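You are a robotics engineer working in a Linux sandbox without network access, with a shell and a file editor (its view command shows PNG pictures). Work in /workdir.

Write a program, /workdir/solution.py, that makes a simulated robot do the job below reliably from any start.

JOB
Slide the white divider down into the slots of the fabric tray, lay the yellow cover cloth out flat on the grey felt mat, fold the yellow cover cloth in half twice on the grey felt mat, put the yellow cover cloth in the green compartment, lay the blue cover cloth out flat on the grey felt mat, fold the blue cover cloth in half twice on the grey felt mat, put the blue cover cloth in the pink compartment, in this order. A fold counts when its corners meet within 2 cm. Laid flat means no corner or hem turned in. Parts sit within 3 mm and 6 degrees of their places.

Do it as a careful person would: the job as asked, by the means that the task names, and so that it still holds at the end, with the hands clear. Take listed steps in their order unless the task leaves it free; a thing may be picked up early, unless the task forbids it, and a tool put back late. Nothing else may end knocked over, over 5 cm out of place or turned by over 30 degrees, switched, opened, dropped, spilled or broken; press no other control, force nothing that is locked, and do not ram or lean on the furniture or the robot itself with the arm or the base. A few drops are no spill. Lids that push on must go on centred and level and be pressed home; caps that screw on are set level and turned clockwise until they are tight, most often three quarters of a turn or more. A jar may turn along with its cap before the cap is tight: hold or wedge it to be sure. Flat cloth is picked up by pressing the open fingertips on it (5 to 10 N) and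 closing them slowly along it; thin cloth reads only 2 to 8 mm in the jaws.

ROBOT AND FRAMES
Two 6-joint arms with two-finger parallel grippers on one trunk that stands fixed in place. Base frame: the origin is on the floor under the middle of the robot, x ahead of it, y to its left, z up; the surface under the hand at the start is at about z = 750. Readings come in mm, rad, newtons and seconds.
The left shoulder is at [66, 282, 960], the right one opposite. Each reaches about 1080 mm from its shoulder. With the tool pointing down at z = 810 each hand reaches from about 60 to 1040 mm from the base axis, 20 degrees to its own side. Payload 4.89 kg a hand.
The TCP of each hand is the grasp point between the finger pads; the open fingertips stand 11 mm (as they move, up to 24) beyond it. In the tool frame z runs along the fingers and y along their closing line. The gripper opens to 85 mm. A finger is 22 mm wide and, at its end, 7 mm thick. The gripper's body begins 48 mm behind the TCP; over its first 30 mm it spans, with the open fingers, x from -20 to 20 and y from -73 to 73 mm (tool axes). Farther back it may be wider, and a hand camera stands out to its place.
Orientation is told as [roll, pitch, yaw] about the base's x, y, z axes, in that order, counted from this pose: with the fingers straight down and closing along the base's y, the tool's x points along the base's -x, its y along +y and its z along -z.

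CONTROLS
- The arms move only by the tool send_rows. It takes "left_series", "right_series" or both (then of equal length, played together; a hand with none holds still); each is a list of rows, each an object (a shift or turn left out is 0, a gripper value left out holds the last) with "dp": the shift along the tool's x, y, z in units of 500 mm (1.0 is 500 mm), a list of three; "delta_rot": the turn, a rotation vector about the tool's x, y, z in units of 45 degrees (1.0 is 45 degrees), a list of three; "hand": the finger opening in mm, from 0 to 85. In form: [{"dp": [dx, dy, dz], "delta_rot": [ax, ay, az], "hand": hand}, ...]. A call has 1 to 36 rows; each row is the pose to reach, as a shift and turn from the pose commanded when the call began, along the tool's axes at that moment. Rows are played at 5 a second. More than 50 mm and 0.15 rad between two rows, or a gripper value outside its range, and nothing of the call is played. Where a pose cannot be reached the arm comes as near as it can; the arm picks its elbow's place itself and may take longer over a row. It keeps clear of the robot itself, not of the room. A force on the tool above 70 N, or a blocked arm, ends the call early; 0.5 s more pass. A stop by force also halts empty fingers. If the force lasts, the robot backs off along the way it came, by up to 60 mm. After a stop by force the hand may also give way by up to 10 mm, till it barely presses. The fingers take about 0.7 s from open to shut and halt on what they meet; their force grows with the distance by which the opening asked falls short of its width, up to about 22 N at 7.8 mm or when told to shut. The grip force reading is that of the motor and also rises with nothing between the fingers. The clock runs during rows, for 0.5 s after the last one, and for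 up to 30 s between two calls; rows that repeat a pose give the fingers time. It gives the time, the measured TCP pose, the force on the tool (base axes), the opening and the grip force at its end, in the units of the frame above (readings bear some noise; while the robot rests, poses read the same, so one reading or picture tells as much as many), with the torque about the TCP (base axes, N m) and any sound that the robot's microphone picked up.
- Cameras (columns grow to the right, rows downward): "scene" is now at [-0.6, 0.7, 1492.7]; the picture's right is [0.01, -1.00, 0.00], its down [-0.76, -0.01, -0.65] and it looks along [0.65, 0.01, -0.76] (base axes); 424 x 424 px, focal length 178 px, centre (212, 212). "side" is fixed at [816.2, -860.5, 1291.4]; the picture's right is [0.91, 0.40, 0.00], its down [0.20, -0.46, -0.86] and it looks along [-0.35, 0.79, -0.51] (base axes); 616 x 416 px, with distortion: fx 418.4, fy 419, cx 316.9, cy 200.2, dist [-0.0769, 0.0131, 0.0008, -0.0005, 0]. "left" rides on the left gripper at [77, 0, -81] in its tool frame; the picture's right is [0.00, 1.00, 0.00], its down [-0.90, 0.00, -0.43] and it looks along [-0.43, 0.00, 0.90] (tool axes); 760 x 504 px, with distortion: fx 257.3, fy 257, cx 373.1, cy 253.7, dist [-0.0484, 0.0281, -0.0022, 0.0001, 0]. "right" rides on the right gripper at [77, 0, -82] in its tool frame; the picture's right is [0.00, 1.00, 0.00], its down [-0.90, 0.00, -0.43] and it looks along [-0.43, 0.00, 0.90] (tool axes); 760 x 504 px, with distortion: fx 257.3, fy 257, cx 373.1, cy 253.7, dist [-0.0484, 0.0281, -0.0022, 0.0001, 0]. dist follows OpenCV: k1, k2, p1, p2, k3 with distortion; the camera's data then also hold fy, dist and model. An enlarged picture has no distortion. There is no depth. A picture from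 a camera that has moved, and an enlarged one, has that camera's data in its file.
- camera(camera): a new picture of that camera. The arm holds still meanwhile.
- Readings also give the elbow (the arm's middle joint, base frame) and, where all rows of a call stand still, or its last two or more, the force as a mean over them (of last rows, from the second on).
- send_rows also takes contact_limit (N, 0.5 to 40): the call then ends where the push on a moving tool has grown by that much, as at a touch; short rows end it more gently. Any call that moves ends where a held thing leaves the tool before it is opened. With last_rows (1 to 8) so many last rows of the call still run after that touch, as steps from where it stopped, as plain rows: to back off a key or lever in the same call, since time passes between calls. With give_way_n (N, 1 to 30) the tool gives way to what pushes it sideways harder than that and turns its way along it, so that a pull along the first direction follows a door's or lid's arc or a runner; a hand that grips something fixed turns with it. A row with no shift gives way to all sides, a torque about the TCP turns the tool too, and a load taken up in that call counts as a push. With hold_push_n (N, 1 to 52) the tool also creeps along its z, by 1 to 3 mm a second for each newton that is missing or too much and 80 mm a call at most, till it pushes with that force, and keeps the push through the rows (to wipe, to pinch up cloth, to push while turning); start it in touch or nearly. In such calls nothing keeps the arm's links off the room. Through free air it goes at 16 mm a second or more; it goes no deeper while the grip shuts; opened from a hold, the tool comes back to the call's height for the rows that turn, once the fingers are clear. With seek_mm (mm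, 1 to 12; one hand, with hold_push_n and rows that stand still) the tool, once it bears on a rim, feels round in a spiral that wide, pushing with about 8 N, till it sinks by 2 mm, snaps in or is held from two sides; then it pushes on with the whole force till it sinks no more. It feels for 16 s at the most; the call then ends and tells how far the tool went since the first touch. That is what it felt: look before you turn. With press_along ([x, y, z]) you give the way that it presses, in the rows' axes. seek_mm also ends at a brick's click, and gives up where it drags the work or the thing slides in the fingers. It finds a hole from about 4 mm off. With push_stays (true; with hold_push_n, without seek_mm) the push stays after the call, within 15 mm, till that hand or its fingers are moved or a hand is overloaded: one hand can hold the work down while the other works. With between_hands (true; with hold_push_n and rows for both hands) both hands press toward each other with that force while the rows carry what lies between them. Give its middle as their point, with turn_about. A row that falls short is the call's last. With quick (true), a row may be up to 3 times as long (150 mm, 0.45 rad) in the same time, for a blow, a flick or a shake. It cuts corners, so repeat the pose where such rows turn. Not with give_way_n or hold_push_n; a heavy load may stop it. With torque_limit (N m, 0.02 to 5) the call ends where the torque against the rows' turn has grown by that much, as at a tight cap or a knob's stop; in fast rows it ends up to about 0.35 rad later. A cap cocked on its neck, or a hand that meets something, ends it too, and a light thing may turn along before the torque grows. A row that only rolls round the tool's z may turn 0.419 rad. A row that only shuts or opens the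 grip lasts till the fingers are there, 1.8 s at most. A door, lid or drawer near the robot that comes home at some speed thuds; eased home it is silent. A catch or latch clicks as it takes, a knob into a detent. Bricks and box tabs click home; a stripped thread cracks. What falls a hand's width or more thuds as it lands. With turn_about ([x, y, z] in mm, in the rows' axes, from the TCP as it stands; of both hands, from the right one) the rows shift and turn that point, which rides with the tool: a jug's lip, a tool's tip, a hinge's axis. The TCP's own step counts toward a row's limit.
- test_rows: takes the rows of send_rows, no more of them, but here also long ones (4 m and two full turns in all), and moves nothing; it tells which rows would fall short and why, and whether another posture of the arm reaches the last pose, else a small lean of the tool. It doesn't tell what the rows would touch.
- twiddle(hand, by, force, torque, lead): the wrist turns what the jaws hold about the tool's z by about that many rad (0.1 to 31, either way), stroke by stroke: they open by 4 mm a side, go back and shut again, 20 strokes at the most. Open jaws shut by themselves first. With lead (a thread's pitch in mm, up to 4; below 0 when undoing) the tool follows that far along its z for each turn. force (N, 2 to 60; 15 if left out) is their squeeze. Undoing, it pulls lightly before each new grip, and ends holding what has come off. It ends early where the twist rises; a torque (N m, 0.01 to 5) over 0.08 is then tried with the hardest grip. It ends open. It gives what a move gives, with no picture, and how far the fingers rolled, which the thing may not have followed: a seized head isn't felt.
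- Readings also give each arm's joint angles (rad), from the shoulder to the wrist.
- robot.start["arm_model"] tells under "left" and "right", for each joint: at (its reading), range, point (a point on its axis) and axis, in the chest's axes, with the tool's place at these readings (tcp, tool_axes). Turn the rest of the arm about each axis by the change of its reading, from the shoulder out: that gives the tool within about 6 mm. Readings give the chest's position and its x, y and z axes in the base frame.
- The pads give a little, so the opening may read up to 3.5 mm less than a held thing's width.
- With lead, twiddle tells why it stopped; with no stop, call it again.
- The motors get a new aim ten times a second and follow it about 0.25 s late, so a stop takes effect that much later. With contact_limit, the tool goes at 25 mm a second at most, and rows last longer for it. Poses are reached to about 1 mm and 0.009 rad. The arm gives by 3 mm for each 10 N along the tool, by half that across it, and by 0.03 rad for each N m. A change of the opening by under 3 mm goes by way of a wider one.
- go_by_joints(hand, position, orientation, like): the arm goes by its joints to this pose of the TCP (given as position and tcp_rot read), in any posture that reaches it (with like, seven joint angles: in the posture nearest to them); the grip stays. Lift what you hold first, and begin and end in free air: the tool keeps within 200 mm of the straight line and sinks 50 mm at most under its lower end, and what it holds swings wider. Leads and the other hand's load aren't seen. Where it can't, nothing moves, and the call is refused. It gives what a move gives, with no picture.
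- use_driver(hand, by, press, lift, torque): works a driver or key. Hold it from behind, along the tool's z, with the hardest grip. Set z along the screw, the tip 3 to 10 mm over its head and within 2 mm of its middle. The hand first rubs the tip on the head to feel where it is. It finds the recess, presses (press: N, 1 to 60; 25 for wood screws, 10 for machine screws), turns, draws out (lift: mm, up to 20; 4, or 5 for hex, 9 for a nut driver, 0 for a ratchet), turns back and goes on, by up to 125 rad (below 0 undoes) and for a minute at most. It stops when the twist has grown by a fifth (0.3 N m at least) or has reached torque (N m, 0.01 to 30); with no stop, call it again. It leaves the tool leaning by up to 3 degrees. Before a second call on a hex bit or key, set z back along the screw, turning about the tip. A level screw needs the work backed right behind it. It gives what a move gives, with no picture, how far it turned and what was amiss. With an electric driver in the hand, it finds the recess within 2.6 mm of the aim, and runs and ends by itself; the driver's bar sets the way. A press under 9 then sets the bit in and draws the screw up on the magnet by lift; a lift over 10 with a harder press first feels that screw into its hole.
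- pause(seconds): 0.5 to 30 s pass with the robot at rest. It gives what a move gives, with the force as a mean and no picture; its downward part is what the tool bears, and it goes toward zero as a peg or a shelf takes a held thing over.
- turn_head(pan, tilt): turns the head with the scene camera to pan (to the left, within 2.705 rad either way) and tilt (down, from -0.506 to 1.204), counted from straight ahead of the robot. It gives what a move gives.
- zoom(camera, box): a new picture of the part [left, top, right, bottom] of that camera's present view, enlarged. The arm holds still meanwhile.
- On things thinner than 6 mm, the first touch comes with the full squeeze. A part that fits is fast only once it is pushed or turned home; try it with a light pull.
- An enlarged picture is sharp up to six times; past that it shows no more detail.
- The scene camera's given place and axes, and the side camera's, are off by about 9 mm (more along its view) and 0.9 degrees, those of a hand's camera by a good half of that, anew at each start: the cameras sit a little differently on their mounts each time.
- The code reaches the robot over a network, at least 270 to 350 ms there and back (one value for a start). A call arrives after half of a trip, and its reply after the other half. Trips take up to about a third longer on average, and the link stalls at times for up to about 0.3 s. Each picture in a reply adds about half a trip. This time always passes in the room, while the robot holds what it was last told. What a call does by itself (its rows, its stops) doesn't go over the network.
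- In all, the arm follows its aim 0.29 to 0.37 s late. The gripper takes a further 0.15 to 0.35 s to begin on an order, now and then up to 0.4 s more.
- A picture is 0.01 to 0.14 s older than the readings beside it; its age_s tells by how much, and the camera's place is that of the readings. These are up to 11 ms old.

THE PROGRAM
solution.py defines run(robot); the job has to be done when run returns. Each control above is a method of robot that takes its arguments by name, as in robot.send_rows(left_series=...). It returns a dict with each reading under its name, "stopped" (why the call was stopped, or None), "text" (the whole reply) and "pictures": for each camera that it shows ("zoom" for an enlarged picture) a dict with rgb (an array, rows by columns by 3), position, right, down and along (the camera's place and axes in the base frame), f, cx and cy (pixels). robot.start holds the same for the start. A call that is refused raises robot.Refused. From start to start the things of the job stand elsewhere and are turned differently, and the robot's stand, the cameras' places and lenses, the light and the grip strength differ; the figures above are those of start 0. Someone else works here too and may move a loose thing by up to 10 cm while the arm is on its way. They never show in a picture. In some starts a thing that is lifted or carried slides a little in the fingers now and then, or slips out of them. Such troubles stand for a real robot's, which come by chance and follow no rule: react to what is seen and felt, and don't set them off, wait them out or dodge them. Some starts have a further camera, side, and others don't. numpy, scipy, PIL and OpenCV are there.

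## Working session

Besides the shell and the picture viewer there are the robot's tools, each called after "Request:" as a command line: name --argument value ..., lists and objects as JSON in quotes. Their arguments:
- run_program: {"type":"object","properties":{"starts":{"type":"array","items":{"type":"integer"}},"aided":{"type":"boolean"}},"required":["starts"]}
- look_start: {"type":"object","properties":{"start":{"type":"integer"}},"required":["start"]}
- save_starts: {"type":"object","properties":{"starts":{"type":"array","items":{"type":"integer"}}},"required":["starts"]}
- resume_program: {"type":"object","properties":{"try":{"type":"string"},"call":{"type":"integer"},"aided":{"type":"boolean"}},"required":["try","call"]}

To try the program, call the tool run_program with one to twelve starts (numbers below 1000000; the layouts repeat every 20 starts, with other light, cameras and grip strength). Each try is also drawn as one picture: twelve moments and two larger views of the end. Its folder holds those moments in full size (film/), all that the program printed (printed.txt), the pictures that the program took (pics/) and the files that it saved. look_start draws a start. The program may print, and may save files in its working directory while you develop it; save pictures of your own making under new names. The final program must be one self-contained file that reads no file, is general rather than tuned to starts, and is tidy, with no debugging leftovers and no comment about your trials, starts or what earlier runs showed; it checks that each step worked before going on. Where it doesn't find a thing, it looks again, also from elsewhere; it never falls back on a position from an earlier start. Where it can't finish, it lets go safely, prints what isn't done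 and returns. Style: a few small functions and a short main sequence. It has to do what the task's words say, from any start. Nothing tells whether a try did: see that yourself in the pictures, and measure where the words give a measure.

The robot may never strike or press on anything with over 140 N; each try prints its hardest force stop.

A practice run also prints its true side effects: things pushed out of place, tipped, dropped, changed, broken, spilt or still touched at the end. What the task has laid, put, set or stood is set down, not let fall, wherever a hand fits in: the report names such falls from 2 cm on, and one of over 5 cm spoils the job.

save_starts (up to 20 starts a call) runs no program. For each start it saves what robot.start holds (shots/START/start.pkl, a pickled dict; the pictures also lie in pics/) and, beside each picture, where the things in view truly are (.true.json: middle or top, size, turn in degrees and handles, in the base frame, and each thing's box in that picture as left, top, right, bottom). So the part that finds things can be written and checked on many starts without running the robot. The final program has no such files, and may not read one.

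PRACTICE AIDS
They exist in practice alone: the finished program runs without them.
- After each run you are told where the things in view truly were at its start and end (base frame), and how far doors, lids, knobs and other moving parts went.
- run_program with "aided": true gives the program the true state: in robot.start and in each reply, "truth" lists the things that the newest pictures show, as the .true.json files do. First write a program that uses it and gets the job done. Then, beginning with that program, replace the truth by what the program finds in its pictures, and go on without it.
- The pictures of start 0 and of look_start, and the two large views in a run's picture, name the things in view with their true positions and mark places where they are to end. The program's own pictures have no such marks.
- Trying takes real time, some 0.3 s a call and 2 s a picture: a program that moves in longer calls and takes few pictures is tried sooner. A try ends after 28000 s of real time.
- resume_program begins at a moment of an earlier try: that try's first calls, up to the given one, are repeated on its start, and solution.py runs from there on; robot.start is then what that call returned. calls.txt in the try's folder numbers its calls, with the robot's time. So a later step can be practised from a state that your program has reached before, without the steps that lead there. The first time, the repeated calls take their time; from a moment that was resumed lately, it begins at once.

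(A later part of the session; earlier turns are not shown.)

```bash
cd /workdir; cat src/50_fold.py src/60_main.py
```

```text
# ---------------------------------------------------------------- folding

HALF_SIDE = CLOTH_SIDE / 2
MIDDLE_PINCH = (13.0, 40.0)
OVERHANG = 16.0
CLAMP_INSET = 13.0
CLAMP_SLACK = 3.0
CLAMP_OPENING = 62.0
CLAMP_TILTS = (46.0, -50.0)
SPLAY = 11.0
# The lower fingertip's way under the overhang: ahead of the table's edge, above its top, the tool's tilt.
UNDER_OVERHANG = ((-29, 16, 38), (-25, -28, 40), (-5, -27, 42), (-5, -8, 45), (-3, 2, 46), (2, 6, 46))


def edge_point(outline, start, way):
    """Where the outline is met on the way out from a point within it."""
    ahead = outline[(outline - start) @ way > 0]
    near_line = ahead[np.abs((ahead - start) @ across(way)) < 25]
    return start + way * np.median((near_line - start) @ way)


def corner_toward(outline, way):
    return outline[np.argmax(outline @ way)]


def is_rectangle(outline, size, mat):
    """Whether the outline is a rectangle of about that size, with no layer far astray and its middle on the mat."""
    excess = np.sort(Box.around(outline, mat.z).size) - np.sort(size)
    return (excess.min() > -12 and excess.max() < 13 and mat.outside(outline.mean(0)) < -HALF_SIDE / 2
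            and shortfalls(outline, fit_box(outline, mat.z).corners).max() < 13)


def trail(arms, ends, way, rise):
    """Lifts hanging cloth that high over these poses, brushes its hems backward and lays it down on a slope."""
    runs, rises = np.cumsum([0, 15, 1.1 * (rise - 37), 110]), [0, 1, rise - 35, rise]

    def back(run):
        return {hand: pose.shifted(xyz(-run * way, np.interp(run, runs, rises))) for hand, pose in ends.items()}

    top = raised(back(runs[-1]), 12)
    arms.move({hand: Pose(xyz(arms.commanded[hand].pos, pose.pos[2])) for hand, pose in top.items()}, speed=100)
    arms.move(top, back(runs[-1]), speed=120, rest=3)
    arms.follow([back(runs[-1] * (1 - share)) for share in eased(runs[-1] / 14)])


def fold_once(arms, eyes, colour, outline):
    """Lifts the cloth by its middle line and lays it down halved, its near end just over the table's edge."""
    mat, quad, (depth, opening) = eyes.mat, quad_of(outline), MIDDLE_PINCH
    near, *_, far = sorted((quad + np.roll(quad, 1, 0)) / 2, key=lambda middle: middle[0])
    line = unit(far - near)
    starts = {hand: tips_at(edge_point(outline, (near + far) / 2, side * line) - depth * side * line,
                            mat.z + 4, aim(bearing(line)), opening) for hand, side in OUTWARD.items()}
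    pinch(arms, starts)
    span = distance(starts["left"].pos, starts["right"].pos) - 2
    middle = np.array([eyes.brink - OVERHANG + depth + span / 2, mat.centre[1] - 65])
    trail(arms, {hand: tips_at(middle + [side * span / 2, 0], mat.z + 14, aim()) for hand, side in OUTWARD.items()},
          heading(-90), HALF_SIDE - opening / 2 - 7)
    arms.let_go(HANDS, 22)
    outline = find_cloth(eyes, colour, middle + [0, HALF_SIDE / 2])
    if not is_rectangle(outline, (CLOTH_SIDE, HALF_SIDE), mat):
        raise Mishap("the first fold came out askew")
    return outline


def clamping(hand, yaw, tilt):
    """Tool angles for holding an edge flat: fingers closing along the bearing yaw, tilted toward it."""
    side = OUTWARD[hand]
    return Rotation.from_euler("ZXY", [yaw - 90 * side, side * tilt, -SPLAY], degrees=True).as_euler("xyz", degrees=True)


def lower_jaw_at(xy, z, angles, opening):
    """The pose that brings the tip of the lower finger's pad to a point."""
    closing = tool_axes(angles)[:, 1]
    return tips_at(xy, z, angles, opening).shifted(closing * np.sign(closing[2]) * opening / 2)


def clamp(arms, places, yaw):
    """Brings a finger of each hand under the cloth at these places on the table's edge and shuts the other on it."""
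    def jaws(ahead, height, tilt, opening=CLAMP_OPENING):
        return {hand: lower_jaw_at(places[hand] + [ahead, 0], TABLE.z + height, clamping(hand, yaw, tilt), opening)
                for hand in HANDS}

    over = {hand: pose.shifted([0, 30 * OUTWARD[hand], 0]) for hand, pose in jaws(17, 120, 15).items()}
    stages = [jaws(*knot) for knot in UNDER_OVERHANG]
    arms.move(over, *stages[:2])
    arms.move(stages[2], speed=60)
    arms.move(*stages[3:], speed=40)
    openings = [CLAMP_OPENING, CLAMP_OPENING, 50, 38, 26, 14, 0, 0, 0]
    ahead, height, tilt = UNDER_OVERHANG[-1]
    arms.follow([{hand: pose._replace(grip=ordered) for hand, pose in jaws(ahead, height + 1, tilt, opening).items()}
                 for opening, ordered in zip(openings, openings[1:])])
    if not all(map(arms.holds, HANDS)):
        raise Mishap("the end of the cloth was not caught")


def unclamp(arms, yaw):
    """Lifts the upper fingers off the cloth, draws the lower ones out along the bearing and takes the hands up."""
    tips = {hand: fingertips(pose._replace(grip=0)) for hand, pose in arms.commanded.items()}

    def jaws(out, up, tilt, opening=40.0):
        return {hand: lower_jaw_at(tip[:2] + out * heading(yaw), tip[2] + up, clamping(hand, yaw, tilt), opening)
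                for hand, tip in tips.items()}

    arms.follow([jaws(0, 2, CLAMP_TILTS[1], opening) for opening in (12, 24, 36, 40, 40, 40)])
    arms.move(jaws(26, 3, -46), speed=50)
    clear = jaws(40, 40, -34)
    arms.move(clear, {hand: Pose(pose.pos + [-20, 40 * OUTWARD[hand], 90], aim(-90 * OUTWARD[hand]))
                      for hand, pose in clear.items()})


def corner_below(eyes, colour, near, way):
    """The corner of the cloth that lies on the mat near that place, as the left hand's camera sees it."""
    plan = Plan(eyes.wide("left"), square(near, 160, eyes.mat.z + 3))
    for outline in plan.outlines(plan.mask(CLOTH_COLOURS[colour]), closing=5, opening=3)[:1]:
        if distance(corner_toward(outline, way), near) < 25:
            return corner_toward(outline, way)
    return near


def fold_again(arms, eyes, colour, outline):
    """Clamps the overhanging end of the halved cloth and turns it over onto the far end."""
    mat, box = eyes.mat, fit_box(outline, eyes.mat.z).facing(0)
    ahead, aside = box.axes
    ends = {"left": corner_toward(outline, aside - ahead), "right": box.point(-box.size / 2)}
    if not all(abs(eyes.brink - end[0] - OVERHANG) < 10 for end in ends.values()):
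        raise Mishap("the halved cloth does not lie over the table's edge")
    clamp(arms, {hand: np.array([eyes.brink, ends[hand][1] - side * CLAMP_INSET]) for hand, side in OUTWARD.items()},
          box.yaw)
    grips = {hand: fingertips(arms.commanded[hand]._replace(grip=0))[:2] for hand in HANDS}
    corner = corner_toward(outline, ahead + aside)
    to_grip = ((ends["left"] - grips["left"]) @ ahead + CLAMP_SLACK) * ahead - CLAMP_INSET * aside

    def turned(share, shift, height):
        return {hand: tips_at(grips[hand] + share * shift, mat.z + height + 2 * (hand == "right"),
                              clamping(hand, box.yaw, np.interp(share, [0, 1], CLAMP_TILTS))) for hand in HANDS}

    short = ((corner + to_grip - grips["left"]) @ ahead - 35) * ahead
    arms.follow([turned(share, short, np.interp(share, [0, 0.4, 0.65, 1], [8, 80, 80, 36]))
                 for share in (*eased(16), 1, 1)])
    corner = corner_below(eyes, colour, corner, ahead + aside)
    arms.move(turned(1, corner + to_grip - grips["left"], 12), speed=50, rest=2)
    unclamp(arms, box.yaw)
    outline = find_cloth(eyes, colour, corner - HALF_SIDE / 2 * (ahead + aside))
    if not is_rectangle(outline, (HALF_SIDE, HALF_SIDE), mat):
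        raise Mishap("the second fold came out askew")
    return outline


# ---------------------------------------------------------------- stowing

STACK_PINCH = (17.0, 74.0)
STACK_SPAN = HALF_SIDE - 29
# The fingertips' ways as run, height and the tool's tilt: up off the mat, and in from a compartment's near wall.
OFF_MAT = ((0, 8, 0), (10, 54, 0), (30, 92, 0), (60, 132, 0))
INTO_COMPARTMENT = ((10, 140, 4), (45, 108, 4), (80, 82, 8), (110, 52, 11), (131, 15, 14))


def cornerwise(hand, yaw, tilt=0.0, splay=SPLAY):
    """Tool angles for that hand's far corner of a folded cloth; the hands lean back by tilt and apart by splay."""
    side = OUTWARD[hand]
    lean = Rotation.from_euler("ZYX", [yaw, -tilt, -side * splay], degrees=True)
    return (lean * Rotation.from_euler("z", -135 * side, degrees=True)).as_euler("xyz", degrees=True)


def take_corners(arms, outline, box):
    """Pinches all layers at both far corners, one hand leaning away while the other does; gives their middle."""
    depth, opening = STACK_PINCH
    places = {hand: (box.point(box.size / 2 * [1, side]) + corner_toward(outline, outward)) / 2 - depth * outward
              for hand, side in OUTWARD.items() for outward in [heading(box.yaw + 45 * side)]}
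    places["right"] += 3 * box.axes[1]
    left, right = (tips_at(places[hand], box.z + 4, cornerwise(hand, box.yaw, splay=0), opening) for hand in HANDS)
    arms.move({"left": left.shifted(115 * UP), "right": right.shifted([0, -110, 115])})
    pinch(arms, {"left": left}, lift=6)
    arms.move({"left": tips_at(places["left"], box.z + 8, cornerwise("left", box.yaw, splay=2 * SPLAY))}, speed=40)
    pinch(arms, {"right": right}, lift=6)
    arms.move({hand: tips_at(places[hand], box.z + 8, cornerwise(hand, box.yaw)) for hand in HANDS}, speed=40)
    return (places["left"] + places["right"]) / 2


def stowed_outline(eyes, colour, floor):
    """The outline of the cloth in a compartment, without the walls that its colour tints; or None."""
    plan = Plan(eyes.look(floor.centre, 150), floor.sized(*floor.size + 60)._replace(z=floor.z + 8))
    mask = plan.mask(CLOTH_COLOURS[colour])
    if mask.any():
        mask &= plan.val > 0.72 * np.median(plan.val[mask])
    return next(iter(plan.outlines(mask, closing=5, opening=9)), None)


def is_stowed(eyes, colour, floor):
    """Whether the cloth lies within the compartment and is still a folded square."""
    outline = stowed_outline(eyes, colour, floor)
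    return (outline is not None and floor.outside(outline).max() < 11 and area(outline) > 0.7 * HALF_SIDE ** 2
            and Box.around(outline, floor.z).size[0] < HALF_SIDE + 18)


def stow(arms, eyes, colour, outline, floor):
    """Carries the folded cloth by its open edge, so that the corners stay together, and draws it in over a wall."""
    box, floor = fit_box(outline, eyes.mat.z).facing(0), floor.facing(0)
    start = take_corners(arms, outline, box)

    def holding(frame, xy, height, tilt):
        return {hand: tips_at(xy + side * STACK_SPAN / 2 * frame.axes[1], frame.z + height,
                              cornerwise(hand, frame.yaw, tilt)) for hand, side in OUTWARD.items()}

    off = [holding(box, start - run * box.axes[0], *rest) for run, *rest in through(OFF_MAT, 8)]
    into = [holding(floor, floor.point([run - floor.size[0] / 2, 0]), *rest)
            for run, *rest in (INTO_COMPARTMENT[0], *through(INTO_COMPARTMENT, 14))]
    arms.follow(off)
    arms.move(raised(off[-1], 35), raised(into[0], 35), speed=140, rest=1)
    arms.move(into[0], speed=70)
    arms.follow(into)
    arms.let_go(HANDS, 28, back=0)
    if not is_stowed(eyes, colour, floor):
        raise Mishap("the cloth does not lie folded in its compartment")


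def retried(step, arms, eyes, colour, outline, *more):
    """Does a step on the folded cloth, again after a mishap as long as the cloth has kept its shape."""
    size = np.round(Box.around(outline, 0).size / HALF_SIDE) * HALF_SIDE
    for _ in range(3):
        try:
            return step(arms, eyes, colour, outline, *more)
        except Mishap:
            set_down(arms, eyes.mat)
            outline = find_cloth(eyes, colour, outline.mean(0))
            if not is_rectangle(outline, size, eyes.mat):
                break
    raise Mishap("the cloth has to be laid out again")


def put_away(arms, eyes, tray, colour, compartment):
    """Flattens, folds and stows one cloth, beginning again wherever a step has not worked; gives the tray."""
    for attempt in itertools.count():
        outline = lay_flat(arms, eyes, tray, colour, eyes.mat.centre if attempt else None, folded=attempt > 0)
        try:
            outline = fold_once(arms, eyes, colour, outline)
            outline = retried(fold_again, arms, eyes, colour, outline)
            tray = find_tray(eyes, tray)
            retried(stow, arms, eyes, colour, outline, floor_of(tray, compartment))
            return tray
        except Mishap:
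            set_down(arms, eyes.mat)


# ---------------------------------------------------------------- the job

CLOTHS = {"yellow": "green", "blue": "pink"}


def give_up(arms):
    """Sets down what the hands hold, where they stand, and takes them clear."""
    with suppress(Mishap):
        for hand in filter(arms.holds, HANDS):
            arms.move({hand: Pose(xyz(arms.commanded[hand].pos, TABLE.z + 35))}, speed=60, contact_limit=4)
    with suppress(Mishap):
        arms.let_go(HANDS)
        arms.park()


def run(robot):
    arms = Arms(robot)
    to_do = ["divider in the tray"] + [f"{colour} cloth in the {name} compartment" for colour, name in CLOTHS.items()]
    try:
        eyes = Eyes(arms)
        tray = fit_divider(arms, eyes)
        to_do.pop(0)
        for colour, compartment in CLOTHS.items():
            tray = put_away(arms, eyes, tray, colour, compartment)
            to_do.pop(0)
        arms.park()
    except (Failed, Mishap, robot.Refused) as trouble:
        give_up(arms)
        print(f"Stopped: {trouble}. Not done: {'; '.join(to_do) or 'nothing'}.")
```

```bash
cd /workdir; for s in 47 50 49 33; do echo "== $s"; grep -v -E "DIVIDER|SLID" runs/125_start$s/log.txt | cut -c1-230 | tail -42; done; cat dev/pick.py
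```

```text
== 47
   71 #34 OFFSET [-0.0,0.0] w 4.7
   87 #43 TRAY [633.7,-314.9] 0.21 mat [625.4,-14.7] 752.9 true [633.0, -315.0, 770.0]
   96 #47 HOME True
  103 #51 SEEN v1 blue after start A=0.33 | open 0.35 top 803
  127 #59 PINCH draw l[804,372]y85o60 w2.5 g12
  150 #65 SEEN v2 blue after draw A=0.46 | open 0.46 top 794
  155 #67 PAIR [542,-25] [774,-135] turn -65 over
  167 #72 !! stopped in row 6 (right hand): the held thing left the tool; the commanded pose is now the measured one w=31.1,30.4
  176 #74 PINCH spread l[556,-18]y27o60 w4.8 g10 r[763,-123]y-48o60 w1.5 g5
  184 #76 STRETCH 249 w 4.8 2.1
  200 #82 SEEN v3 blue after spread A=0.66 | open 0.65 top 801
  205 #84 PAIR [706,190] [556,-35] turn 34 over
  230 #90 PINCH spread l[706,160]y-89o42 w1.7 g36 r[571,-30]y19o60 w2.2 g8
  236 #92 STRETCH 233 w 1.7 2.2
  255 #98 SEEN v4 blue after spread A=0.88 sh[1,1,0,1] [245,274,246,271] | open 0.89 top 768 err[2,2,23,24] z[1,1,4,3]
  281 #108 SEEN v5 blue after iron A=0.90 sh[1,1,0,2] [251,275,247,280] | open 0.91 top 767 err[1,2,24,26] z[1,1,7,3]
  286 #110 PAIR [533,148] [518,-128] turn 3 over
  309 #116 PINCH spread l[544,136]y-47o60 w2.1 g9 r[530,-117]y42o60 w2.2 g9
  315 #118 STRETCH 259 w 2.1 2.2
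  333 #124 SEEN v6 blue after spread A=0.88 sh[3,1,3,3] [248,266,244,280] | open 0.89 top 773 err[33,26,3,2] z[14,9,1,1]
  360 #134 SEEN v7 blue after iron A=0.89 sh[1,3,1,1] [247,277,250,278] | open 0.9 top 768 err[1,2,28,24] z[1,1,11,6]
  364 #136 PAIR [529,118] [526,-156] turn 1 over
  389 #143 PINCH spread l[541,107]y-44o60 w2.2 g7 r[538,-145]y43o60 w2.9 g8
  395 #145 STRETCH 256 w 2.2 2.9
  413 #151 SEEN v8 blue after spread A=0.88 sh[7,3,2,3] [243,266,249,280] | open 0.89 top 785 err[36,18,2,1] z[29,23,1,1]
  440 #161 SEEN v9 blue after iron A=0.89 sh[5,1,1,1] [239,277,250,279] | open 0.91 top 776 err[46,21,0,1] z[11,22,1,1]
  445 #163 PAIR [515,113] [525,-166] turn -2 over
  468 #169 PINCH spread l[527,102]y-44o60 w2.4 g11 r[536,-154]y46o60 w1.9 g36
  474 #171 STRETCH 260 w 2.4 1.9
  492 #177 SEEN v10 blue after spread A=0.86 sh[12,0,2,3] [252,263,242,279] | open 0.86 top 779 err[42,27,3,2] z[18,17,7,1]
  519 #187 SEEN v11 blue after iron A=0.89 sh[0,2,6,1] [247,277,252,279] | open 0.89 top 773 err[1,1,33,24] z[5,1,18,4]
  524 #189 PAIR [534,122] [530,-156] turn 1 over
  548 #195 PINCH spread l[545,110]y-46o60 w2.1 g10 r[541,-145]y45o60 w2.8 g10
  554 #197 STRETCH 260 w 2.1 2.8
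  572 #203 SEEN v12 blue after spread A=0.86 sh[2,2,3,3] [233,256,250,282] | open 0.87 top 781 err[29,19,2,2] z[19,19,1,1]
  599 #213 SEEN v13 blue after iron A=0.90 sh[0,3,2,2] [246,277,245,280] | open 0.92 top 773 err[25,14,1,0] z[9,19,1,1]
  604 #215 PAIR [524,130] [526,-149] turn 0 over
  628 #221 PINCH spread l[536,119]y-45o60 w2.1 g34 r[537,-138]y46o60 w2.4 g12
  633 #223 STRETCH 259 w 2.1 2.4
  652 #229 SEEN v14 blue after spread A=0.87 sh[6,0,3,3] [251,267,240,280] | open 0.86 top 776 err[36,28,3,2] z[18,12,7,1]
  652 #229 GIVEUP centre if attempt else None, folded=attempt > 0) |   File "solution.py", line 1513, in w |     r = fn(*a, **k) |   File "solution.py", line 1144, in lay_flat |     smooth(arms, mat, outline) |     ~~~~~~^^^^^^^^^
  661 #232 END
== 50
   92 #45 HOME True
   99 #49 SEEN v1 yellow after start A=0.26 | open 0.27 top 800
  119 #56 PINCH draw l[569,209]y-41o42 w2.3 g9
  139 #62 SEEN v2 yellow after draw A=0.37 | open 0.37 top 796
  143 #64 PAIR [525,-23] [779,-146] turn -64 over
  162 #70 PINCH spread l[538,-14]y34o60 w2.9 g23 r[764,-142]y-15o60 w2.2 g23
  172 #72 STRETCH 330 w 2.9 2.2
  188 #78 SEEN v3 yellow after spread A=0.40 | open 0.4 top 801
  210 #86 PINCH draw l[643,12]y1o36 w2.0 g7
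  233 #92 SEEN v4 yellow after draw A=0.37 | open 0.38 top 787
  237 #94 PAIR [558,-52] [771,-164] turn -62 over
  256 #100 PINCH spread l[569,-42]y43o60 w8.3 g20 r[760,-152]y-47o60 w2.4 g23
  263 #102 STRETCH 230 w 9.0 2.4
  279 #108 SEEN v5 yellow after spread A=0.83 sh[2,8,0,12] [248,277,242,235] | open 0.83 top 786 err[1,10,51,26] z[1,11,32,30]
  284 #110 PAIR [548,141] [552,-137] turn -1 over
  301 #115 PINCH spread l[559,129]y-48o60 w3.0 g3 r[561,-124]y55o60 w1.6 g22
  307 #117 STRETCH 263 w 3.0 1.6
  325 #123 SEEN v6 yellow after spread A=0.86 sh[4,1,2,2] [244,276,252,257] | open 0.87 top 782 err[5,2,19,25] z[7,5,22,16]
  351 #133 SEEN v7 yellow after iron A=0.89 sh[1,0,3,1] [251,274,249,277] | open 0.91 top 775 err[2,2,21,26] z[10,5,21,4]
  355 #135 PAIR [527,136] [522,-143] turn 1 over
  370 #141 PINCH spread l[538,124]y-49o60 w1.5 g23 r[533,-131]y45o60 w2.4 g23
  376 #143 STRETCH 262 w 1.5 2.4
  394 #149 SEEN v8 yellow after spread A=0.87 sh[11,3,3,6] [244,259,247,280] | open 0.87 top 791 err[46,15,2,9] z[18,37,1,15]
  421 #159 SEEN v9 yellow after iron A=0.89 sh[11,9,2,1] [243,277,249,278] | open 0.88 top 785 err[46,19,1,3] z[25,31,1,8]
  426 #161 PAIR [513,118] [520,-162] turn -1 over
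  444 #167 PINCH spread l[524,107]y-44o60 w2.9 g4 r[530,-150]y48o60 w2.1 g2
  450 #169 STRETCH 261 w 2.9 2.1
  468 #175 SEEN v10 yellow after spread A=0.88 sh[4,1,3,2] [243,277,251,268] | open 0.88 top 796 err[5,2,27,20] z[9,5,21,42]
  494 #185 SEEN v11 yellow after iron A=0.89 sh[1,1,4,12] [248,278,249,275] | open 0.9 top 793 err[2,2,26,31] z[5,4,20,39]
  498 #187 PAIR [524,143] [508,-136] turn 3 over
  516 #193 PINCH spread l[535,131]y-48o60 w1.4 g23 r[520,-126]y41o60 w3.3 g4
  522 #195 STRETCH 261 w 1.4 3.3
  540 #201 SEEN v12 yellow after spread A=0.86 sh[3,5,1,7] [238,262,244,277] | open 0.86 top 784 err[27,25,0,9] z[30,25,3,14]
  567 #211 SEEN v13 yellow after iron A=0.89 sh[8,11,1,1] [245,277,249,277] | open 0.88 top 794 err[25,26,1,5] z[40,20,2,9]
  571 #213 PAIR [511,121] [513,-159] turn 0 over
  590 #219 PINCH spread l[523,110]y-43o60 w2.8 g3 r[525,-148]y46o60 w2.0 g23
  596 #221 STRETCH 262 w 2.8 2.0
  614 #227 SEEN v14 yellow after spread A=0.87 sh[5,2,1,6] [243,277,252,267] | open 0.89 top 795 err[4,2,11,22] z[1,6,23,41]
  640 #237 SEEN v15 yellow after iron A=0.89 sh[4,1,2,13] [250,279,246,275] | open 0.9 top 792 err[2,1,8,36] z[1,5,24,38]
  644 #239 PAIR [525,143] [505,-135] turn 4 over
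  644 #239 GIVEUP es, tray, outline, grips, chance, |                    TOP_LAYER_PINCH if top_only else CORNER_PINCHES[misses % 3], afresh or top_only) |   File "solution.py", line 1080, in unfold |     return spread(arms, eyes,
  652 #242 END
== 49
  113 #55 OFFSET [-0.0,1.5] w 4.8
  127 #63 TRAY [634.5,-315.2] 0.13 mat [625.7,-15.0] 752.5 true [634.0, -315.0, 770.0]
  135 #67 HOME True
  143 #71 SEEN v1 blue after start A=0.32 | open 0.35 top 803
  161 #78 PINCH draw l[790,199]y-110o60 w1.1 g28
  183 #84 SEEN v2 blue after draw A=0.43 | open 0.44 top 780
  187 #86 PAIR [555,178] [584,-88] turn -6 over
  205 #91 PINCH spread l[549,156]y76o45 w2.5 g6 r[593,-75]y54o60 w3.2 g4
  212 #93 STRETCH 267 w 2.5 3.6
  230 #99 SEEN v3 blue after spread A=0.73 | open 0.73 top 776
  235 #100 NOPLAN [547,22] [644,-231] hands/walls
  235 #101 PAIR [761,116] [547,22] turn 66 over
  255 #107 PINCH spread l[750,105]y47o60 w1.7 g27 r[562,16]y-24o60 w2.7 g10
  262 #109 STRETCH 208 w 1.7 2.7
  280 #115 SEEN v4 blue after spread A=0.69 | open 0.69 top 789
  284 #117 PAIR [540,67] [818,89] turn -95 keep
  304 #123 PINCH spread l[552,56]y-41o60 w2.9 g7 r[789,65]y40o42 w4.8 g3
  312 #125 STRETCH 245 w 2.9 4.8
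  330 #131 SEEN v5 blue after spread A=0.73 | open 0.73 top 780
  334 #133 PAIR [575,128] [565,-148] turn 2 over
  353 #139 PINCH spread l[585,116]y-51o60 w2.8 g8 r[576,-136]y47o60 w9.4 g27
  359 #141 STRETCH 263 w 2.8 9.4
  377 #147 SEEN v6 blue after spread A=0.86 sh[1,5,5,3] [254,274,232,283] | open 0.87 top 773 err[7,4,49,8] z[11,1,1,7]
  403 #157 SEEN v7 blue after iron A=0.88 sh[2,4,0,0] [265,278,235,271] | open 0.89 top 769 err[4,4,36,12] z[6,1,1,2]
  407 #159 PAIR [804,123] [528,125] turn 91 over
  427 #165 PINCH spread l[782,102]y43o42 w2.8 g28 r[539,114]y-45o60 w2.1 g8
  434 #167 STRETCH 249 w 2.8 2.1
  453 #173 SEEN v8 blue after spread A=0.82 sh[4,2,2,13] [232,252,258,257] | open 0.81 top 784 err[23,4,13,50] z[30,10,12,7]
  457 #175 PAIR [784,-144] [526,-109] turn 98 keep
  478 #181 PINCH spread l[774,-132]y-49o60 w2.2 g4 r[539,-100]y38o60 w1.5 g10
  486 #183 STRETCH 249 w 2.9 1.5
  506 #189 SEEN v9 blue after spread A=0.99 sh[12,1,3,2] [274,271,279,282] | open 0.97 top 769 err[26,3,7,5] z[13,8,15,6]
  531 #199 SEEN v10 blue after iron A=1.00 sh[1,0,1,12] [274,280,278,278] | open 1.0 top 768 err[2,5,2,26] z[5,13,2,9]
  555 #209 SEEN v11 blue after iron A=1.00 sh[12,1,0,1] [277,275,280,279] | open 1.0 top 767 err[26,1,5,2] z[9,5,13,3]
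  580 #219 SEEN v12 blue after iron A=1.00 sh[11,0,0,2] [277,274,280,279] | open 1.0 top 768 err[24,2,4,2] z[10,5,13,2]
  604 #229 SEEN v13 blue after iron A=1.00 sh[11,1,1,1] [278,275,279,279] | open 0.99 top 768 err[24,1,5,3] z[10,5,13,4]
  609 #231 PAIR [489,142] [486,-137] turn 1 over
  628 #237 PINCH spread l[500,130]y-46o60 w3.1 g7 r[497,-126]y44o60 w1.5 g28
  633 #239 STRETCH 267 w 3.1 1.5
  651 #245 SEEN v14 blue after spread A=0.88 sh[11,0,1,6] [243,279,250,269] | open 0.89 top 781 err[14,1,24,36] z[1,4,13,27]
  651 #245 GIVEUP centre if attempt else None, folded=attempt > 0) |   File "solution.py", line 1513, in w |     r = fn(*a, **k) |   File "solution.py", line 1144, in lay_flat |     smooth(arms, mat, outline) |     ~~~~~~^^^^^^^^^
  661 #248 END
== 33
  116 #55 PINCH draw l[789,199]y-110o60 w2.1 g10
  136 #61 SEEN v2 blue after draw A=0.43 | open 0.44 top 773
  140 #63 PAIR [555,173] [576,-97] turn -4 over
  155 #69 PINCH spread l[547,153]y67o45 w2.0 g28 r[585,-84]y54o60 w2.2 g29
  161 #71 STRETCH 252 w 2.0 2.2
  179 #77 SEEN v3 blue after spread A=0.35 | open 0.35 top 783
  201 #84 PINCH draw r[669,-181]y-123o42 w4.0 g4
  224 #90 SEEN v4 blue after draw A=0.30 | open 0.32 top 779
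  252 #98 PINCH draw r[538,-155]y-99o60 w3.3 g9
  274 #104 SEEN v5 blue after draw A=0.30 | open 0.31 top 795
  298 #112 PINCH draw r[510,-96]y-127o60 w2.2 g6
  321 #118 SEEN v6 blue after draw A=0.34 | open 0.36 top 790
  326 #120 PAIR [761,112] [619,-73] turn 37 keep
  343 #126 !! stopped in row 3 (left hand): the held thing left the tool; the commanded pose is now the measured one w=0.0,3.2
  343 #126 MISHAP spread a grip was lost w 0.0 3.2
  355 #131 SEEN v7 blue after spread A=0.35 | open 0.36 top 793
  359 #133 PAIR [767,61] [583,-100] turn 49 keep
  374 #138 PINCH spread l[747,56]y13o62 w2.9 g28 r[569,-84]y-50o62 w3.6 g28
  381 #140 STRETCH 242 w 2.9 3.6
  397 #146 SEEN v8 blue after spread A=0.55 | open 0.54 top 807
  402 #148 PAIR [772,119] [545,-17] turn 59 over
  420 #153 PINCH spread l[763,106]y56o60 w2.8 g12 r[561,-21]y-17o60 w2.0 g29
  426 #155 STRETCH 256 w 2.8 1.7
  444 #161 SEEN v9 blue after spread A=0.83 sh[10,2,3,3] [233,274,249,247] | open 0.83 top 796 err[11,2,17,39] z[1,2,4,42]
  448 #163 PAIR [568,139] [527,-126] turn 9 over
  466 #169 PINCH spread l[577,126]y-57o60 w2.4 g29 r[539,-116]y41o60 w2.1 g4
  472 #171 STRETCH 253 w 2.4 2.1
  490 #177 SEEN v10 blue after spread A=0.98 sh[2,1,3,1] [263,268,278,277] | open 0.97 top 772 err[7,0,3,3] z[18,6,1,8]
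  494 #179 PAIR [547,-140] [824,-134] turn -91 over
  513 #185 PINCH spread l[558,-128]y49o60 w2.3 g6 r[812,-124]y-40o60 w1.3 g29
  520 #187 STRETCH 261 w 2.3 1.3
  536 #193 SEEN v11 blue after spread A=0.99 sh[7,1,5,2] [273,275,277,276] | open 0.99 top 774 err[18,0,5,2] z[20,1,1,8]
  560 #203 SEEN v12 blue after iron A=1.01 sh[0,11,0,1] [275,280,277,278] | open 1.0 top 763 err[4,21,1,2] z[6,9,1,1]
  583 #213 SEEN v13 blue after iron A=1.01 sh[0,1,1,10] [278,276,278,280] | open 1.0 top 763 err[2,2,3,20] z[1,1,6,9]
  606 #223 SEEN v14 blue after iron A=1.01 sh[10,0,1,1] [281,277,276,277] | open 1.0 top 763 err[19,2,1,4] z[9,1,1,6]
  630 #233 SEEN v15 blue after iron A=1.01 sh[11,1,1,1] [280,278,276,278] | open 1.0 top 763 err[20,2,1,3] z[9,1,1,6]
  634 #235 PAIR [802,-148] [523,-141] turn 91 keep
  654 #241 !! stopped in row 4 (right hand): the held thing left the tool; the commanded pose is now the measured one w=3.0,0.1
  655 #242 MISHAP spread a pinch did not take w 3.0 0.1
  670 #248 SEEN v16 blue after spread A=0.90 sh[4,5,6,12] [281,281,243,246] | open 0.9 top 789 err[2,6,12,20] z[1,1,35,9]
  670 #248 GIVEUP centre if attempt else None, folded=attempt > 0) |   File "solution.py", line 1513, in w |     r = fn(*a, **k) |   File "solution.py", line 1144, in lay_flat |     smooth(arms, mat, outline) |     ~~~~~~^^^^^^^^^
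  679 #251 END
import sys, glob, cv2, numpy as np
# pick.py SIZE COLS file...
size, cols = int(sys.argv[1]), int(sys.argv[2])
ims=[cv2.imread(f) for f in sys.argv[3:]]
ims=[cv2.resize(i,(size,int(size*ims[0].shape[0]/ims[0].shape[1])),interpolation=cv2.INTER_AREA) for i in ims]
ims+=[np.zeros_like(ims[0])]*(-len(ims)%cols)
cv2.imwrite("dev/m.png",np.vstack([np.hstack(ims[i:i+cols]) for i in range(0,len(ims),cols)]))
```

```bash
cd /workdir; ls runs/125_start47 | head -40; python3 dev/pick.py 420 4 runs/125_start47/v{04,05,06,07}*.jpg runs/125_start50/v{06,07,08,09}*.jpg runs/125_start49/v{09,10,13,14}*.jpg 2>&1 || python3 dev/pick.py 420 4 runs/125_start47/v{4,5,6,7}*.jpg
```

```text
calls.txt
film
film.png
log.txt
pics
printed.txt
solution.py
v01.jpg
v01.pkl
v02.jpg
v02.pkl
v03.jpg
v03.pkl
v04.jpg
v04.pkl
v05.jpg
v05.pkl
v06.jpg
v06.pkl
v07.jpg
v07.pkl
v08.jpg
v08.pkl
v09.jpg
v09.pkl
v10.jpg
v10.pkl
v11.jpg
v11.pkl
v12.jpg
v12.pkl
v13.jpg
v13.pkl
v14.jpg
v14.pkl
```

```bash
cd /workdir; for s in 36 42 40 45 46 51 52; do echo "== $s"; grep -E "CLAMP|PROBE|OVERHANG|BELOW|STOWED|fold|stow|MISHAP" runs/125_start$s/log.txt | cut -c1-250; done; echo; cat runs/125_start48/log.txt | cut -c1-300
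```

```text
== 36
  480 #181 PINCH fold1 l[761,-14]y2o40 w2.8 g8 r[511,-23]y2o40 w2.6 g18
  500 #188 SEEN v9 yellow after fold1 A=0.50 box[276,138] around[283,141] short[2,1,1,1] dent-4 | open 0.52 top 768 GAPS [6,11] [[-138,60,-8],[-137,69,-1],[139,66,6],[140,61,2]]
  500 #188 RESULT fold1 True
  500 #188 OVERHANG 15
  515 #192 CLAMP w 1.3 1.8 yaw 0.2
  515 #193 PROBE clamp [409,33,8] [[260,5,-2],[12,8,-2],[258,10,2],[-7,-2,7]] w 1.3 1.8
  521 #195 BELOW [0,-6]
  524 #197 PROBE landed [656,25,15] [[13,13,-10],[14,16,-9],[-84,-37,-8],[8,-2,7]] w 0.8 1.6
  538 #202 SEEN v10 yellow after fold2 A=0.26 box[144,140] around[149,141] short[4,6,5,2] dent-4 | open 0.26 top 779 SPREAD 111 flat111 [[26,15,6],[26,18,11],[-70,-35,7],[18,2,18]]
  538 #202 RESULT fold2 True
  561 #210 PINCH stow l[657,31]y-136o74 w2.8 g40
  578 #216 PINCH stow r[655,-83]y134o74 w4.9 g6
  580 #218 PROBE corners [657,30,7] [[-79,-39,0],[4,5,7],[7,9,9],[-1,3,24]] w 2.8 4.7
  595 #223 PROBE laid [766,-259,22] [[-74,-35,-12],[2,5,8],[4,9,10],[-8,3,22]] w 2.8 4.7
  607 #227 SEEN v11 yellow after stow A=0.23 box[137,131] around[142,135] short[7,1,3,5] dent-19 | open 0.26 top 785 SPREAD 103 flat102 [[18,14,10],[24,17,17],[-63,-37,10],[21,6,31]]
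  607 #227 STOWED out -11 centre [-6,-2]
  607 #227 RESULT stow True
== 42
  207 #86 MISHAP draw a grip was lost w 0.1 84.7
  505 #184 PINCH fold1 l[755,-13]y1o40 w2.7 g4 r[504,-17]y1o40 w2.7 g7
  525 #191 SEEN v11 yellow after fold1 A=0.50 box[277,137] around[283,142] short[2,4,2,1] dent-3 | open 0.51 top 771 GAPS [5,20] [[-139,62,-6],[-132,66,12],[137,65,2],[138,69,4]]
  525 #191 RESULT fold1 True
  525 #191 OVERHANG 16
  540 #195 CLAMP w 1.5 2.4 yaw 0.4
  540 #196 PROBE clamp [413,28,10] [[252,14,-4],[253,18,-2],[-11,5,9],[20,3,21]] w 1.5 2.4
  546 #198 BELOW [0,-1]
  550 #200 PROBE landed [648,30,14] [[18,12,-8],[19,15,-7],[-101,-78,-3],[10,6,9]] w 1.5 2.4
  564 #205 SEEN v12 yellow after fold2 A=0.26 box[142,142] around[145,144] short[3,3,2,2] dent-11 | open 0.26 top 773 SPREAD 152 flat152 [[34,25,8],[32,22,6],[20,20,9],[-86,-67,13]]
  564 #205 RESULT fold2 True
  588 #214 PINCH stow l[655,33]y-135o74 w4.4 g16
  606 #221 PINCH stow r[655,-80]y135o74 w3.0 g11
  608 #223 PROBE corners [656,32,8] [[8,8,4],[-2,1,4],[-106,-74,4],[8,9,9]] w 4.4 3.0
  623 #228 PROBE laid [767,-259,21] [[-102,-68,-4],[-2,0,4],[7,7,6],[6,8,11]] w 4.4 3.0
  635 #232 SEEN v13 yellow after stow A=0.22 box[133,127] around[142,136] short[4,1,3,3] dent-7 | open 0.25 top 779 SPREAD 142 flat142 [[33,19,12],[31,20,9],[20,22,16],[-84,-61,16]]
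  635 #232 STOWED out -2 centre [-16,11]
  635 #232 RESULT stow True
== 40
  345 #131 PINCH fold1 l[758,-18]y-3o40 w2.8 g5 r[508,-4]y-3o40 w2.8 g5
  366 #138 SEEN v7 yellow after fold1 A=0.50 box[276,139] around[283,143] short[3,3,2,1] dent-4 | open 0.51 top 769 GAPS [6,9] [[-138,67,-2],[-137,63,-6],[136,67,7],[141,60,4]]
  366 #138 RESULT fold1 True
  366 #138 OVERHANG 15
  381 #142 CLAMP w 2.4 2.8 yaw -0.0
  381 #143 PROBE clamp [406,31,10] [[263,7,-2],[258,14,1],[-5,11,5],[-8,8,7]] w 2.4 2.8
  387 #145 BELOW [2,-10]
  390 #147 PROBE landed [655,21,15] [[15,16,-8],[13,21,-7],[5,11,4],[9,8,9]] w 2.4 2.6
  404 #152 SEEN v8 yellow after fold2 A=0.26 box[146,139] around[150,141] short[5,5,2,2] dent-4 | open 0.26 top 776 SPREAD 12 flat11 [[1,2,8],[0,6,11],[-2,-3,12],[0,-5,15]]
  404 #152 RESULT fold2 True
  433 #161 PINCH stow l[657,30]y-138o74 w4.1 g5
  452 #168 PINCH stow r[651,-89]y132o74 w2.5 g8
  453 #170 PROBE corners [656,29,7] [[4,7,8],[-3,1,9],[0,1,12],[-2,2,17]] w 3.6 2.5
  468 #175 PROBE laid [767,-260,24] [[-5,1,8],[1,7,9],[-3,1,12],[-7,2,17]] w 3.6 2.5
  481 #179 SEEN v9 yellow after stow A=0.22 box[137,123] around[141,134] short[2,2,1,2] dent-21 | open 0.25 top 783 SPREAD 11 flat9 [[4,-2,17],[0,5,17],[-4,0,19],[0,-2,26]]
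  481 #179 STOWED out -11 centre [-13,-5]
  481 #179 RESULT stow True
== 45
  437 #171 PINCH fold1 l[763,-25]y5o40 w2.4 g11 r[514,-46]y5o40 w2.8 g7
  458 #178 SEEN v7 blue after fold1 A=0.50 box[275,140] around[278,143] short[4,5,1,1] dent-4 | open 0.51 top 766 GAPS [4,11] [[-138,61,-8],[-137,64,3],[136,64,1],[138,67,2]]
  458 #178 RESULT fold1 True
  458 #178 OVERHANG 16
  474 #182 CLAMP w 2.7 2.4 yaw -0.4
  474 #183 PROBE clamp [408,26,8] [[256,12,-3],[258,15,-2],[1,6,-1],[-11,12,9]] w 2.7 2.4
  480 #185 BELOW [0,-2]
  483 #187 PROBE landed [649,25,14] [[17,13,-9],[19,15,-8],[-1,6,-2],[11,11,10]] w 2.2 2.4
  498 #192 SEEN v8 blue after fold2 A=0.26 box[143,139] around[145,141] short[3,2,1,4] dent-3 | open 0.26 top 772 SPREAD 16 flat16 [[5,4,7],[-8,-6,8],[-1,0,19],[3,2,5]]
  498 #192 RESULT fold2 True
  523 #201 PINCH stow l[655,30]y-137o74 w3.6 g31
  539 #208 PINCH stow r[652,-84]y133o74 w4.0 g31
  540 #210 PROBE corners [655,29,6] [[1,3,0],[5,6,5],[-3,-1,12],[4,10,36]] w 3.6 4.0
  556 #215 PROBE laid [584,-261,21] [[2,3,0],[4,7,5],[-5,-1,11],[-4,11,35]] w 3.6 4.0
  569 #219 SEEN v9 blue after stow A=0.22 box[136,124] around[141,131] short[1,2,3,1] dent-22 | open 0.23 top 787 SPREAD 29 flat17 [[6,-2,8],[-3,-7,21],[-1,10,34],[-2,-1,8]]
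  569 #219 STOWED out -10 centre [-15,10]
  569 #219 RESULT stow True
== 46
   68 #32 MISHAP take_from_stand a grip was lost w 0.1 0.0
  380 #143 PINCH fold1 l[749,-17]y3o40 w2.8 g8 r[498,-31]y3o40 w2.7 g8
  401 #150 SEEN v7 yellow after fold1 A=0.50 box[276,139] around[282,142] short[2,3,3,1] dent-5 | open 0.51 top 767 GAPS [5,8] [[-139,67,-5],[-136,62,-11],[137,67,6],[139,65,2]]
  401 #150 RESULT fold1 True
  401 #150 OVERHANG 15
  416 #154 CLAMP w 2.5 2.3 yaw -0.2
  416 #155 PROBE clamp [409,31,8] [[255,13,-2],[253,15,2],[-13,7,12],[-13,10,13]] w 2.5 2.3
  422 #157 BELOW [-3,-2]
  425 #159 PROBE landed [652,27,14] [[12,16,-9],[13,17,-7],[13,10,10],[14,6,13]] w 2.5 2.3
  440 #164 SEEN v8 yellow after fold2 A=0.27 box[143,142] around[147,144] short[3,4,1,5] dent-4 | open 0.27 top 770 SPREAD 13 flat11 [[-4,4,7],[-1,4,9],[4,-2,9],[2,-5,15]]
  440 #164 RESULT fold2 True
  468 #173 PINCH stow l[657,32]y-137o74 w5.4 g6
  488 #180 PINCH stow r[656,-85]y133o74 w5.8 g4
  490 #182 PROBE corners [658,32,8] [[4,5,5],[3,7,8],[4,7,10],[2,5,25]] w 5.3 5.8
  505 #187 PROBE laid [767,-260,19] [[3,4,6],[1,6,8],[2,6,11],[-4,4,25]] w 5.3 5.8
  518 #191 SEEN v9 yellow after stow A=0.23 box[137,131] around[139,134] short[1,3,0,1] dent-19 | open 0.26 top 778 SPREAD 13 flat4 [[-1,0,9],[1,2,11],[1,0,16],[-2,-2,22]]
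  518 #191 STOWED out -13 centre [-16,-8]
  518 #191 RESULT stow True
== 51
  365 #136 PINCH fold1 l[780,-14]y-3o40 w2.6 g11 r[531,0]y-3o40 w2.7 g6
  385 #143 SEEN v8 blue after fold1 A=0.50 box[276,140] around[279,142] short[2,3,10,1] dent-7 | open 0.5 top 766 GAPS [6,7] [[-142,61,-5],[-139,67,-2],[133,65,4],[134,69,8]]
  385 #143 RESULT fold1 True
  385 #143 OVERHANG 16
  400 #147 CLAMP w 2.8 2.5 yaw 0.3
  400 #148 PROBE clamp [410,27,7] [[2,1,0],[250,10,0],[249,12,5],[-15,6,14]] w 2.8 2.5
  406 #150 BELOW [-9,-6]
  409 #152 PROBE landed [644,21,15] [[17,16,-10],[19,16,-8],[-2,1,-3],[15,6,14]] w 2.8 2.5
  423 #157 SEEN v9 blue after fold2 A=0.26 box[141,139] around[145,141] short[3,1,4,7] dent-5 | open 0.26 top 778 SPREAD 20 flat14 [[2,5,7],[-8,-3,11],[6,-5,22],[2,4,5]]
  423 #157 RESULT fold2 True
  446 #165 PINCH stow l[654,25]y-137o74 w2.4 g43
  459 #171 PINCH stow r[653,-87]y133o74 w2.0 g42
  460 #173 PROBE corners [654,25,8] [[7,8,8],[4,8,24],[-2,3,26],[-1,5,31]] w 2.4 2.0
  475 #178 PROBE laid [589,-260,20] [[4,8,9],[-3,9,24],[-9,4,25],[-8,6,29]] w 2.4 1.5
  488 #182 SEEN v10 blue after stow A=0.22 box[136,128] around[145,132] short[0,2,6,1] dent-17 | open 0.25 top 782 SPREAD 14 flat7 [[2,1,13],[-2,-2,17],[0,-2,22],[0,4,9]]
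  488 #182 STOWED out -2 centre [-12,1]
  488 #182 RESULT stow True
== 52
  399 #160 PINCH fold1 l[776,-4]y-3o40 w2.6 g5 r[526,9]y-3o40 w2.5 g7
  419 #167 SEEN v8 yellow after fold1 A=0.50 box[276,138] around[281,143] short[3,4,2,2] dent-3 | open 0.49 top 768 GAPS [6,9] [[-139,62,-7],[-135,69,-2],[138,61,1],[140,66,4]]
  419 #167 RESULT fold1 True
  419 #167 OVERHANG 16
  434 #171 CLAMP w 2.3 2.4 yaw 0.3
  434 #172 PROBE clamp [406,26,9] [[258,10,-4],[260,16,-2],[-9,8,9],[-11,6,10]] w 2.3 2.4
  440 #174 BELOW [-3,-1]
  443 #176 PROBE landed [651,26,14] [[14,10,-9],[17,15,-8],[9,8,8],[12,6,11]] w 2.3 2.4
  456 #181 SEEN v9 yellow after fold2 A=0.26 box[141,140] around[145,142] short[3,4,1,2] dent-3 | open 0.25 top 770 SPREAD 9 flat6 [[0,-2,13],[-1,0,10],[2,4,6],[-2,-1,5]]
  456 #181 RESULT fold2 True
  484 #190 PINCH stow l[654,29]y-136o74 w5.7 g5
  498 #197 PINCH stow r[653,-84]y134o74 w2.3 g34
  499 #199 PROBE corners [654,29,7] [[1,2,0],[6,6,3],[4,5,12],[7,10,25]] w 5.7 2.3
  514 #204 PROBE laid [767,-259,22] [[1,1,1],[5,5,5],[1,4,13],[0,9,27]] w 5.7 2.3
  526 #208 SEEN v10 yellow after stow A=0.22 box[137,127] around[142,137] short[1,17,2,3] dent-16 | open 0.25 top 784 SPREAD 23 flat13 [[-6,6,27],[3,0,14],[1,-2,9],[2,-4,8]]
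  526 #208 STOWED out -1 centre [-15,10]
  526 #208 RESULT stow True

   47 #20 GIVEUP Traceback (most recent call last): |   File "solution.py", line 1421, in run |     eyes = Eyes(arms) |   File "solution.py", line 476, in __init__ |     or self.search(find_mat, "grey mat", TABLE.centre)) |        ~~~~~~~~~~~^^^^^^^^^^^^^^^^^^^^^^^^^^^^^^^^^^^^ |   File "solution.py
   56 #23 END
```

View /workdir/dev/m.png

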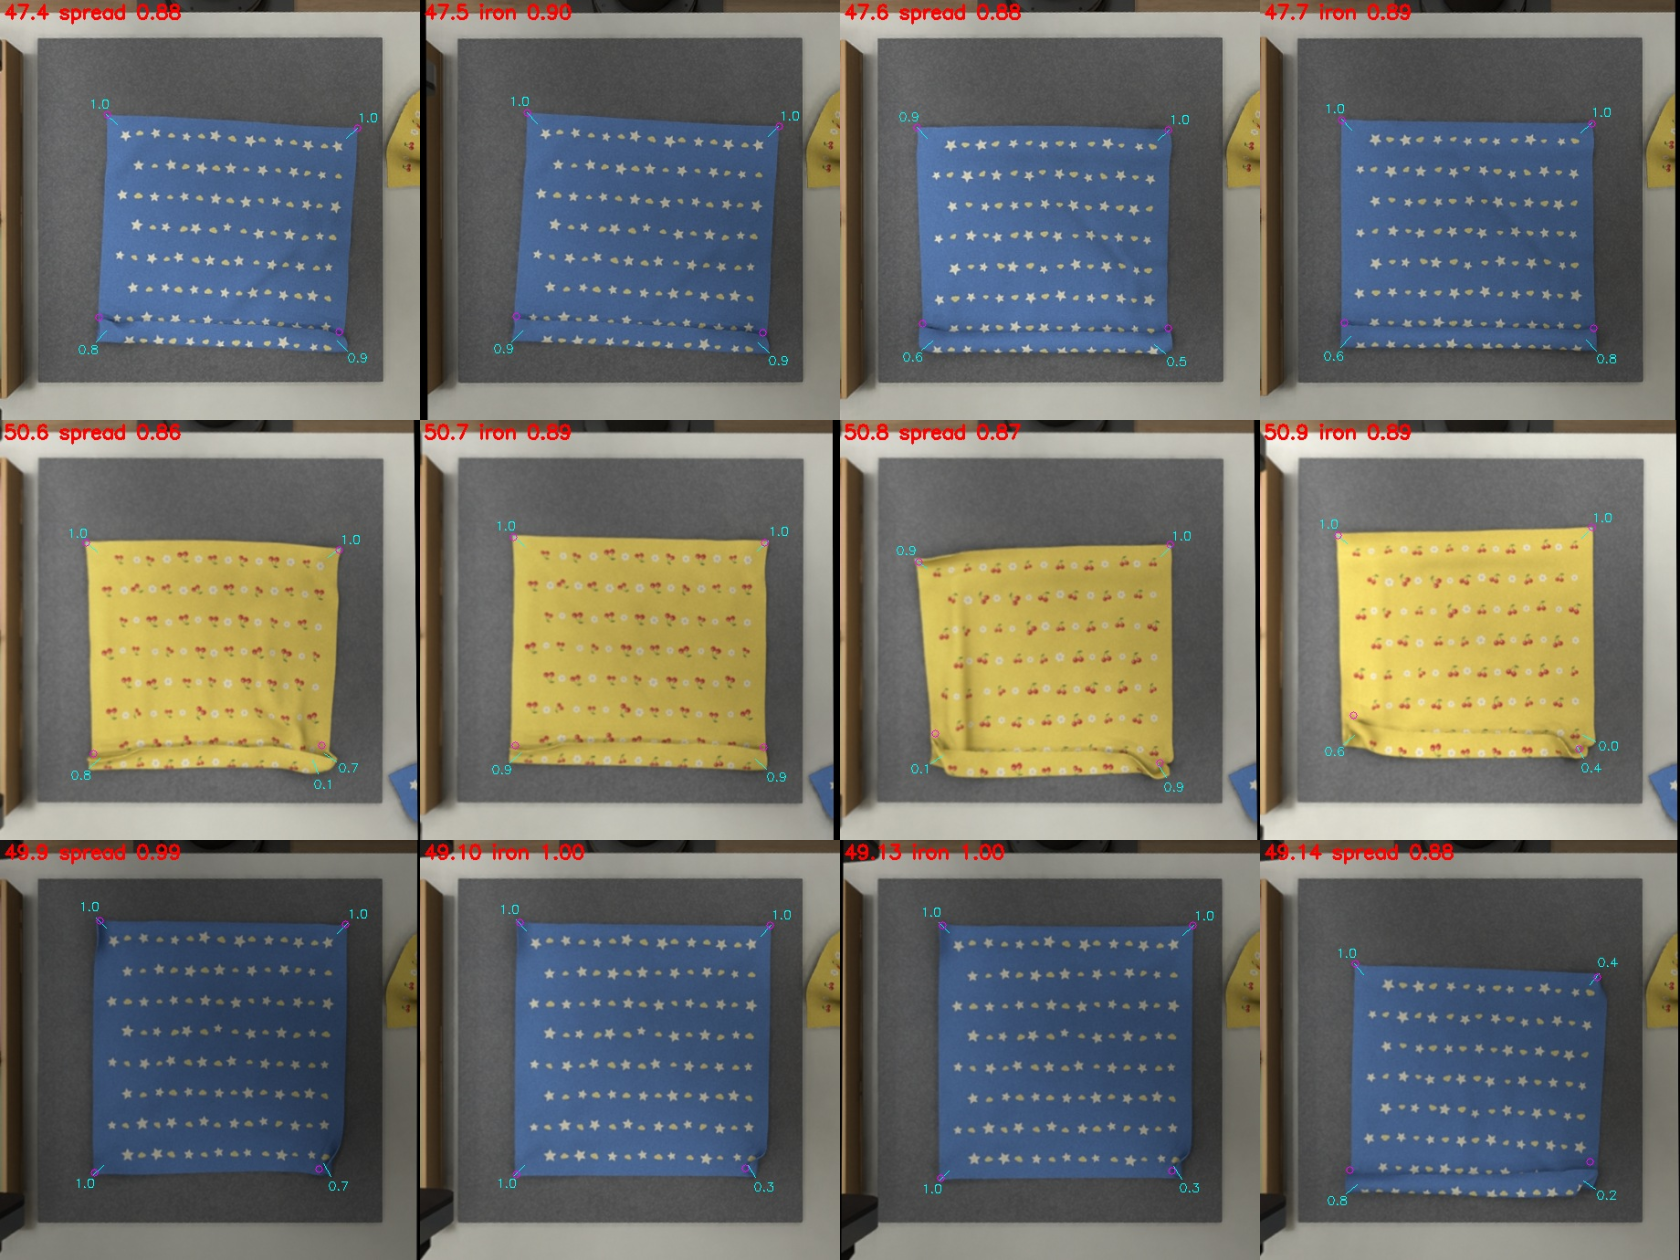

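```bash
cd /workdir; ls runs/125_start48/pics | head -30
```

```text
000_left.json
000_left.png
000_right.json
000_right.png
000_scene.json
000_scene.png
000_side.json
000_side.png
002_right.json
002_right.png
005_right.json
005_right.png
007_left.json
007_left.png
010_right.json
010_right.png
013_left.json
013_left.png
015_right.json
015_right.png
018_right.json
018_right.png
021_left.json
021_left.png
023_right.json
023_right.png
026_left.json
026_left.png
```

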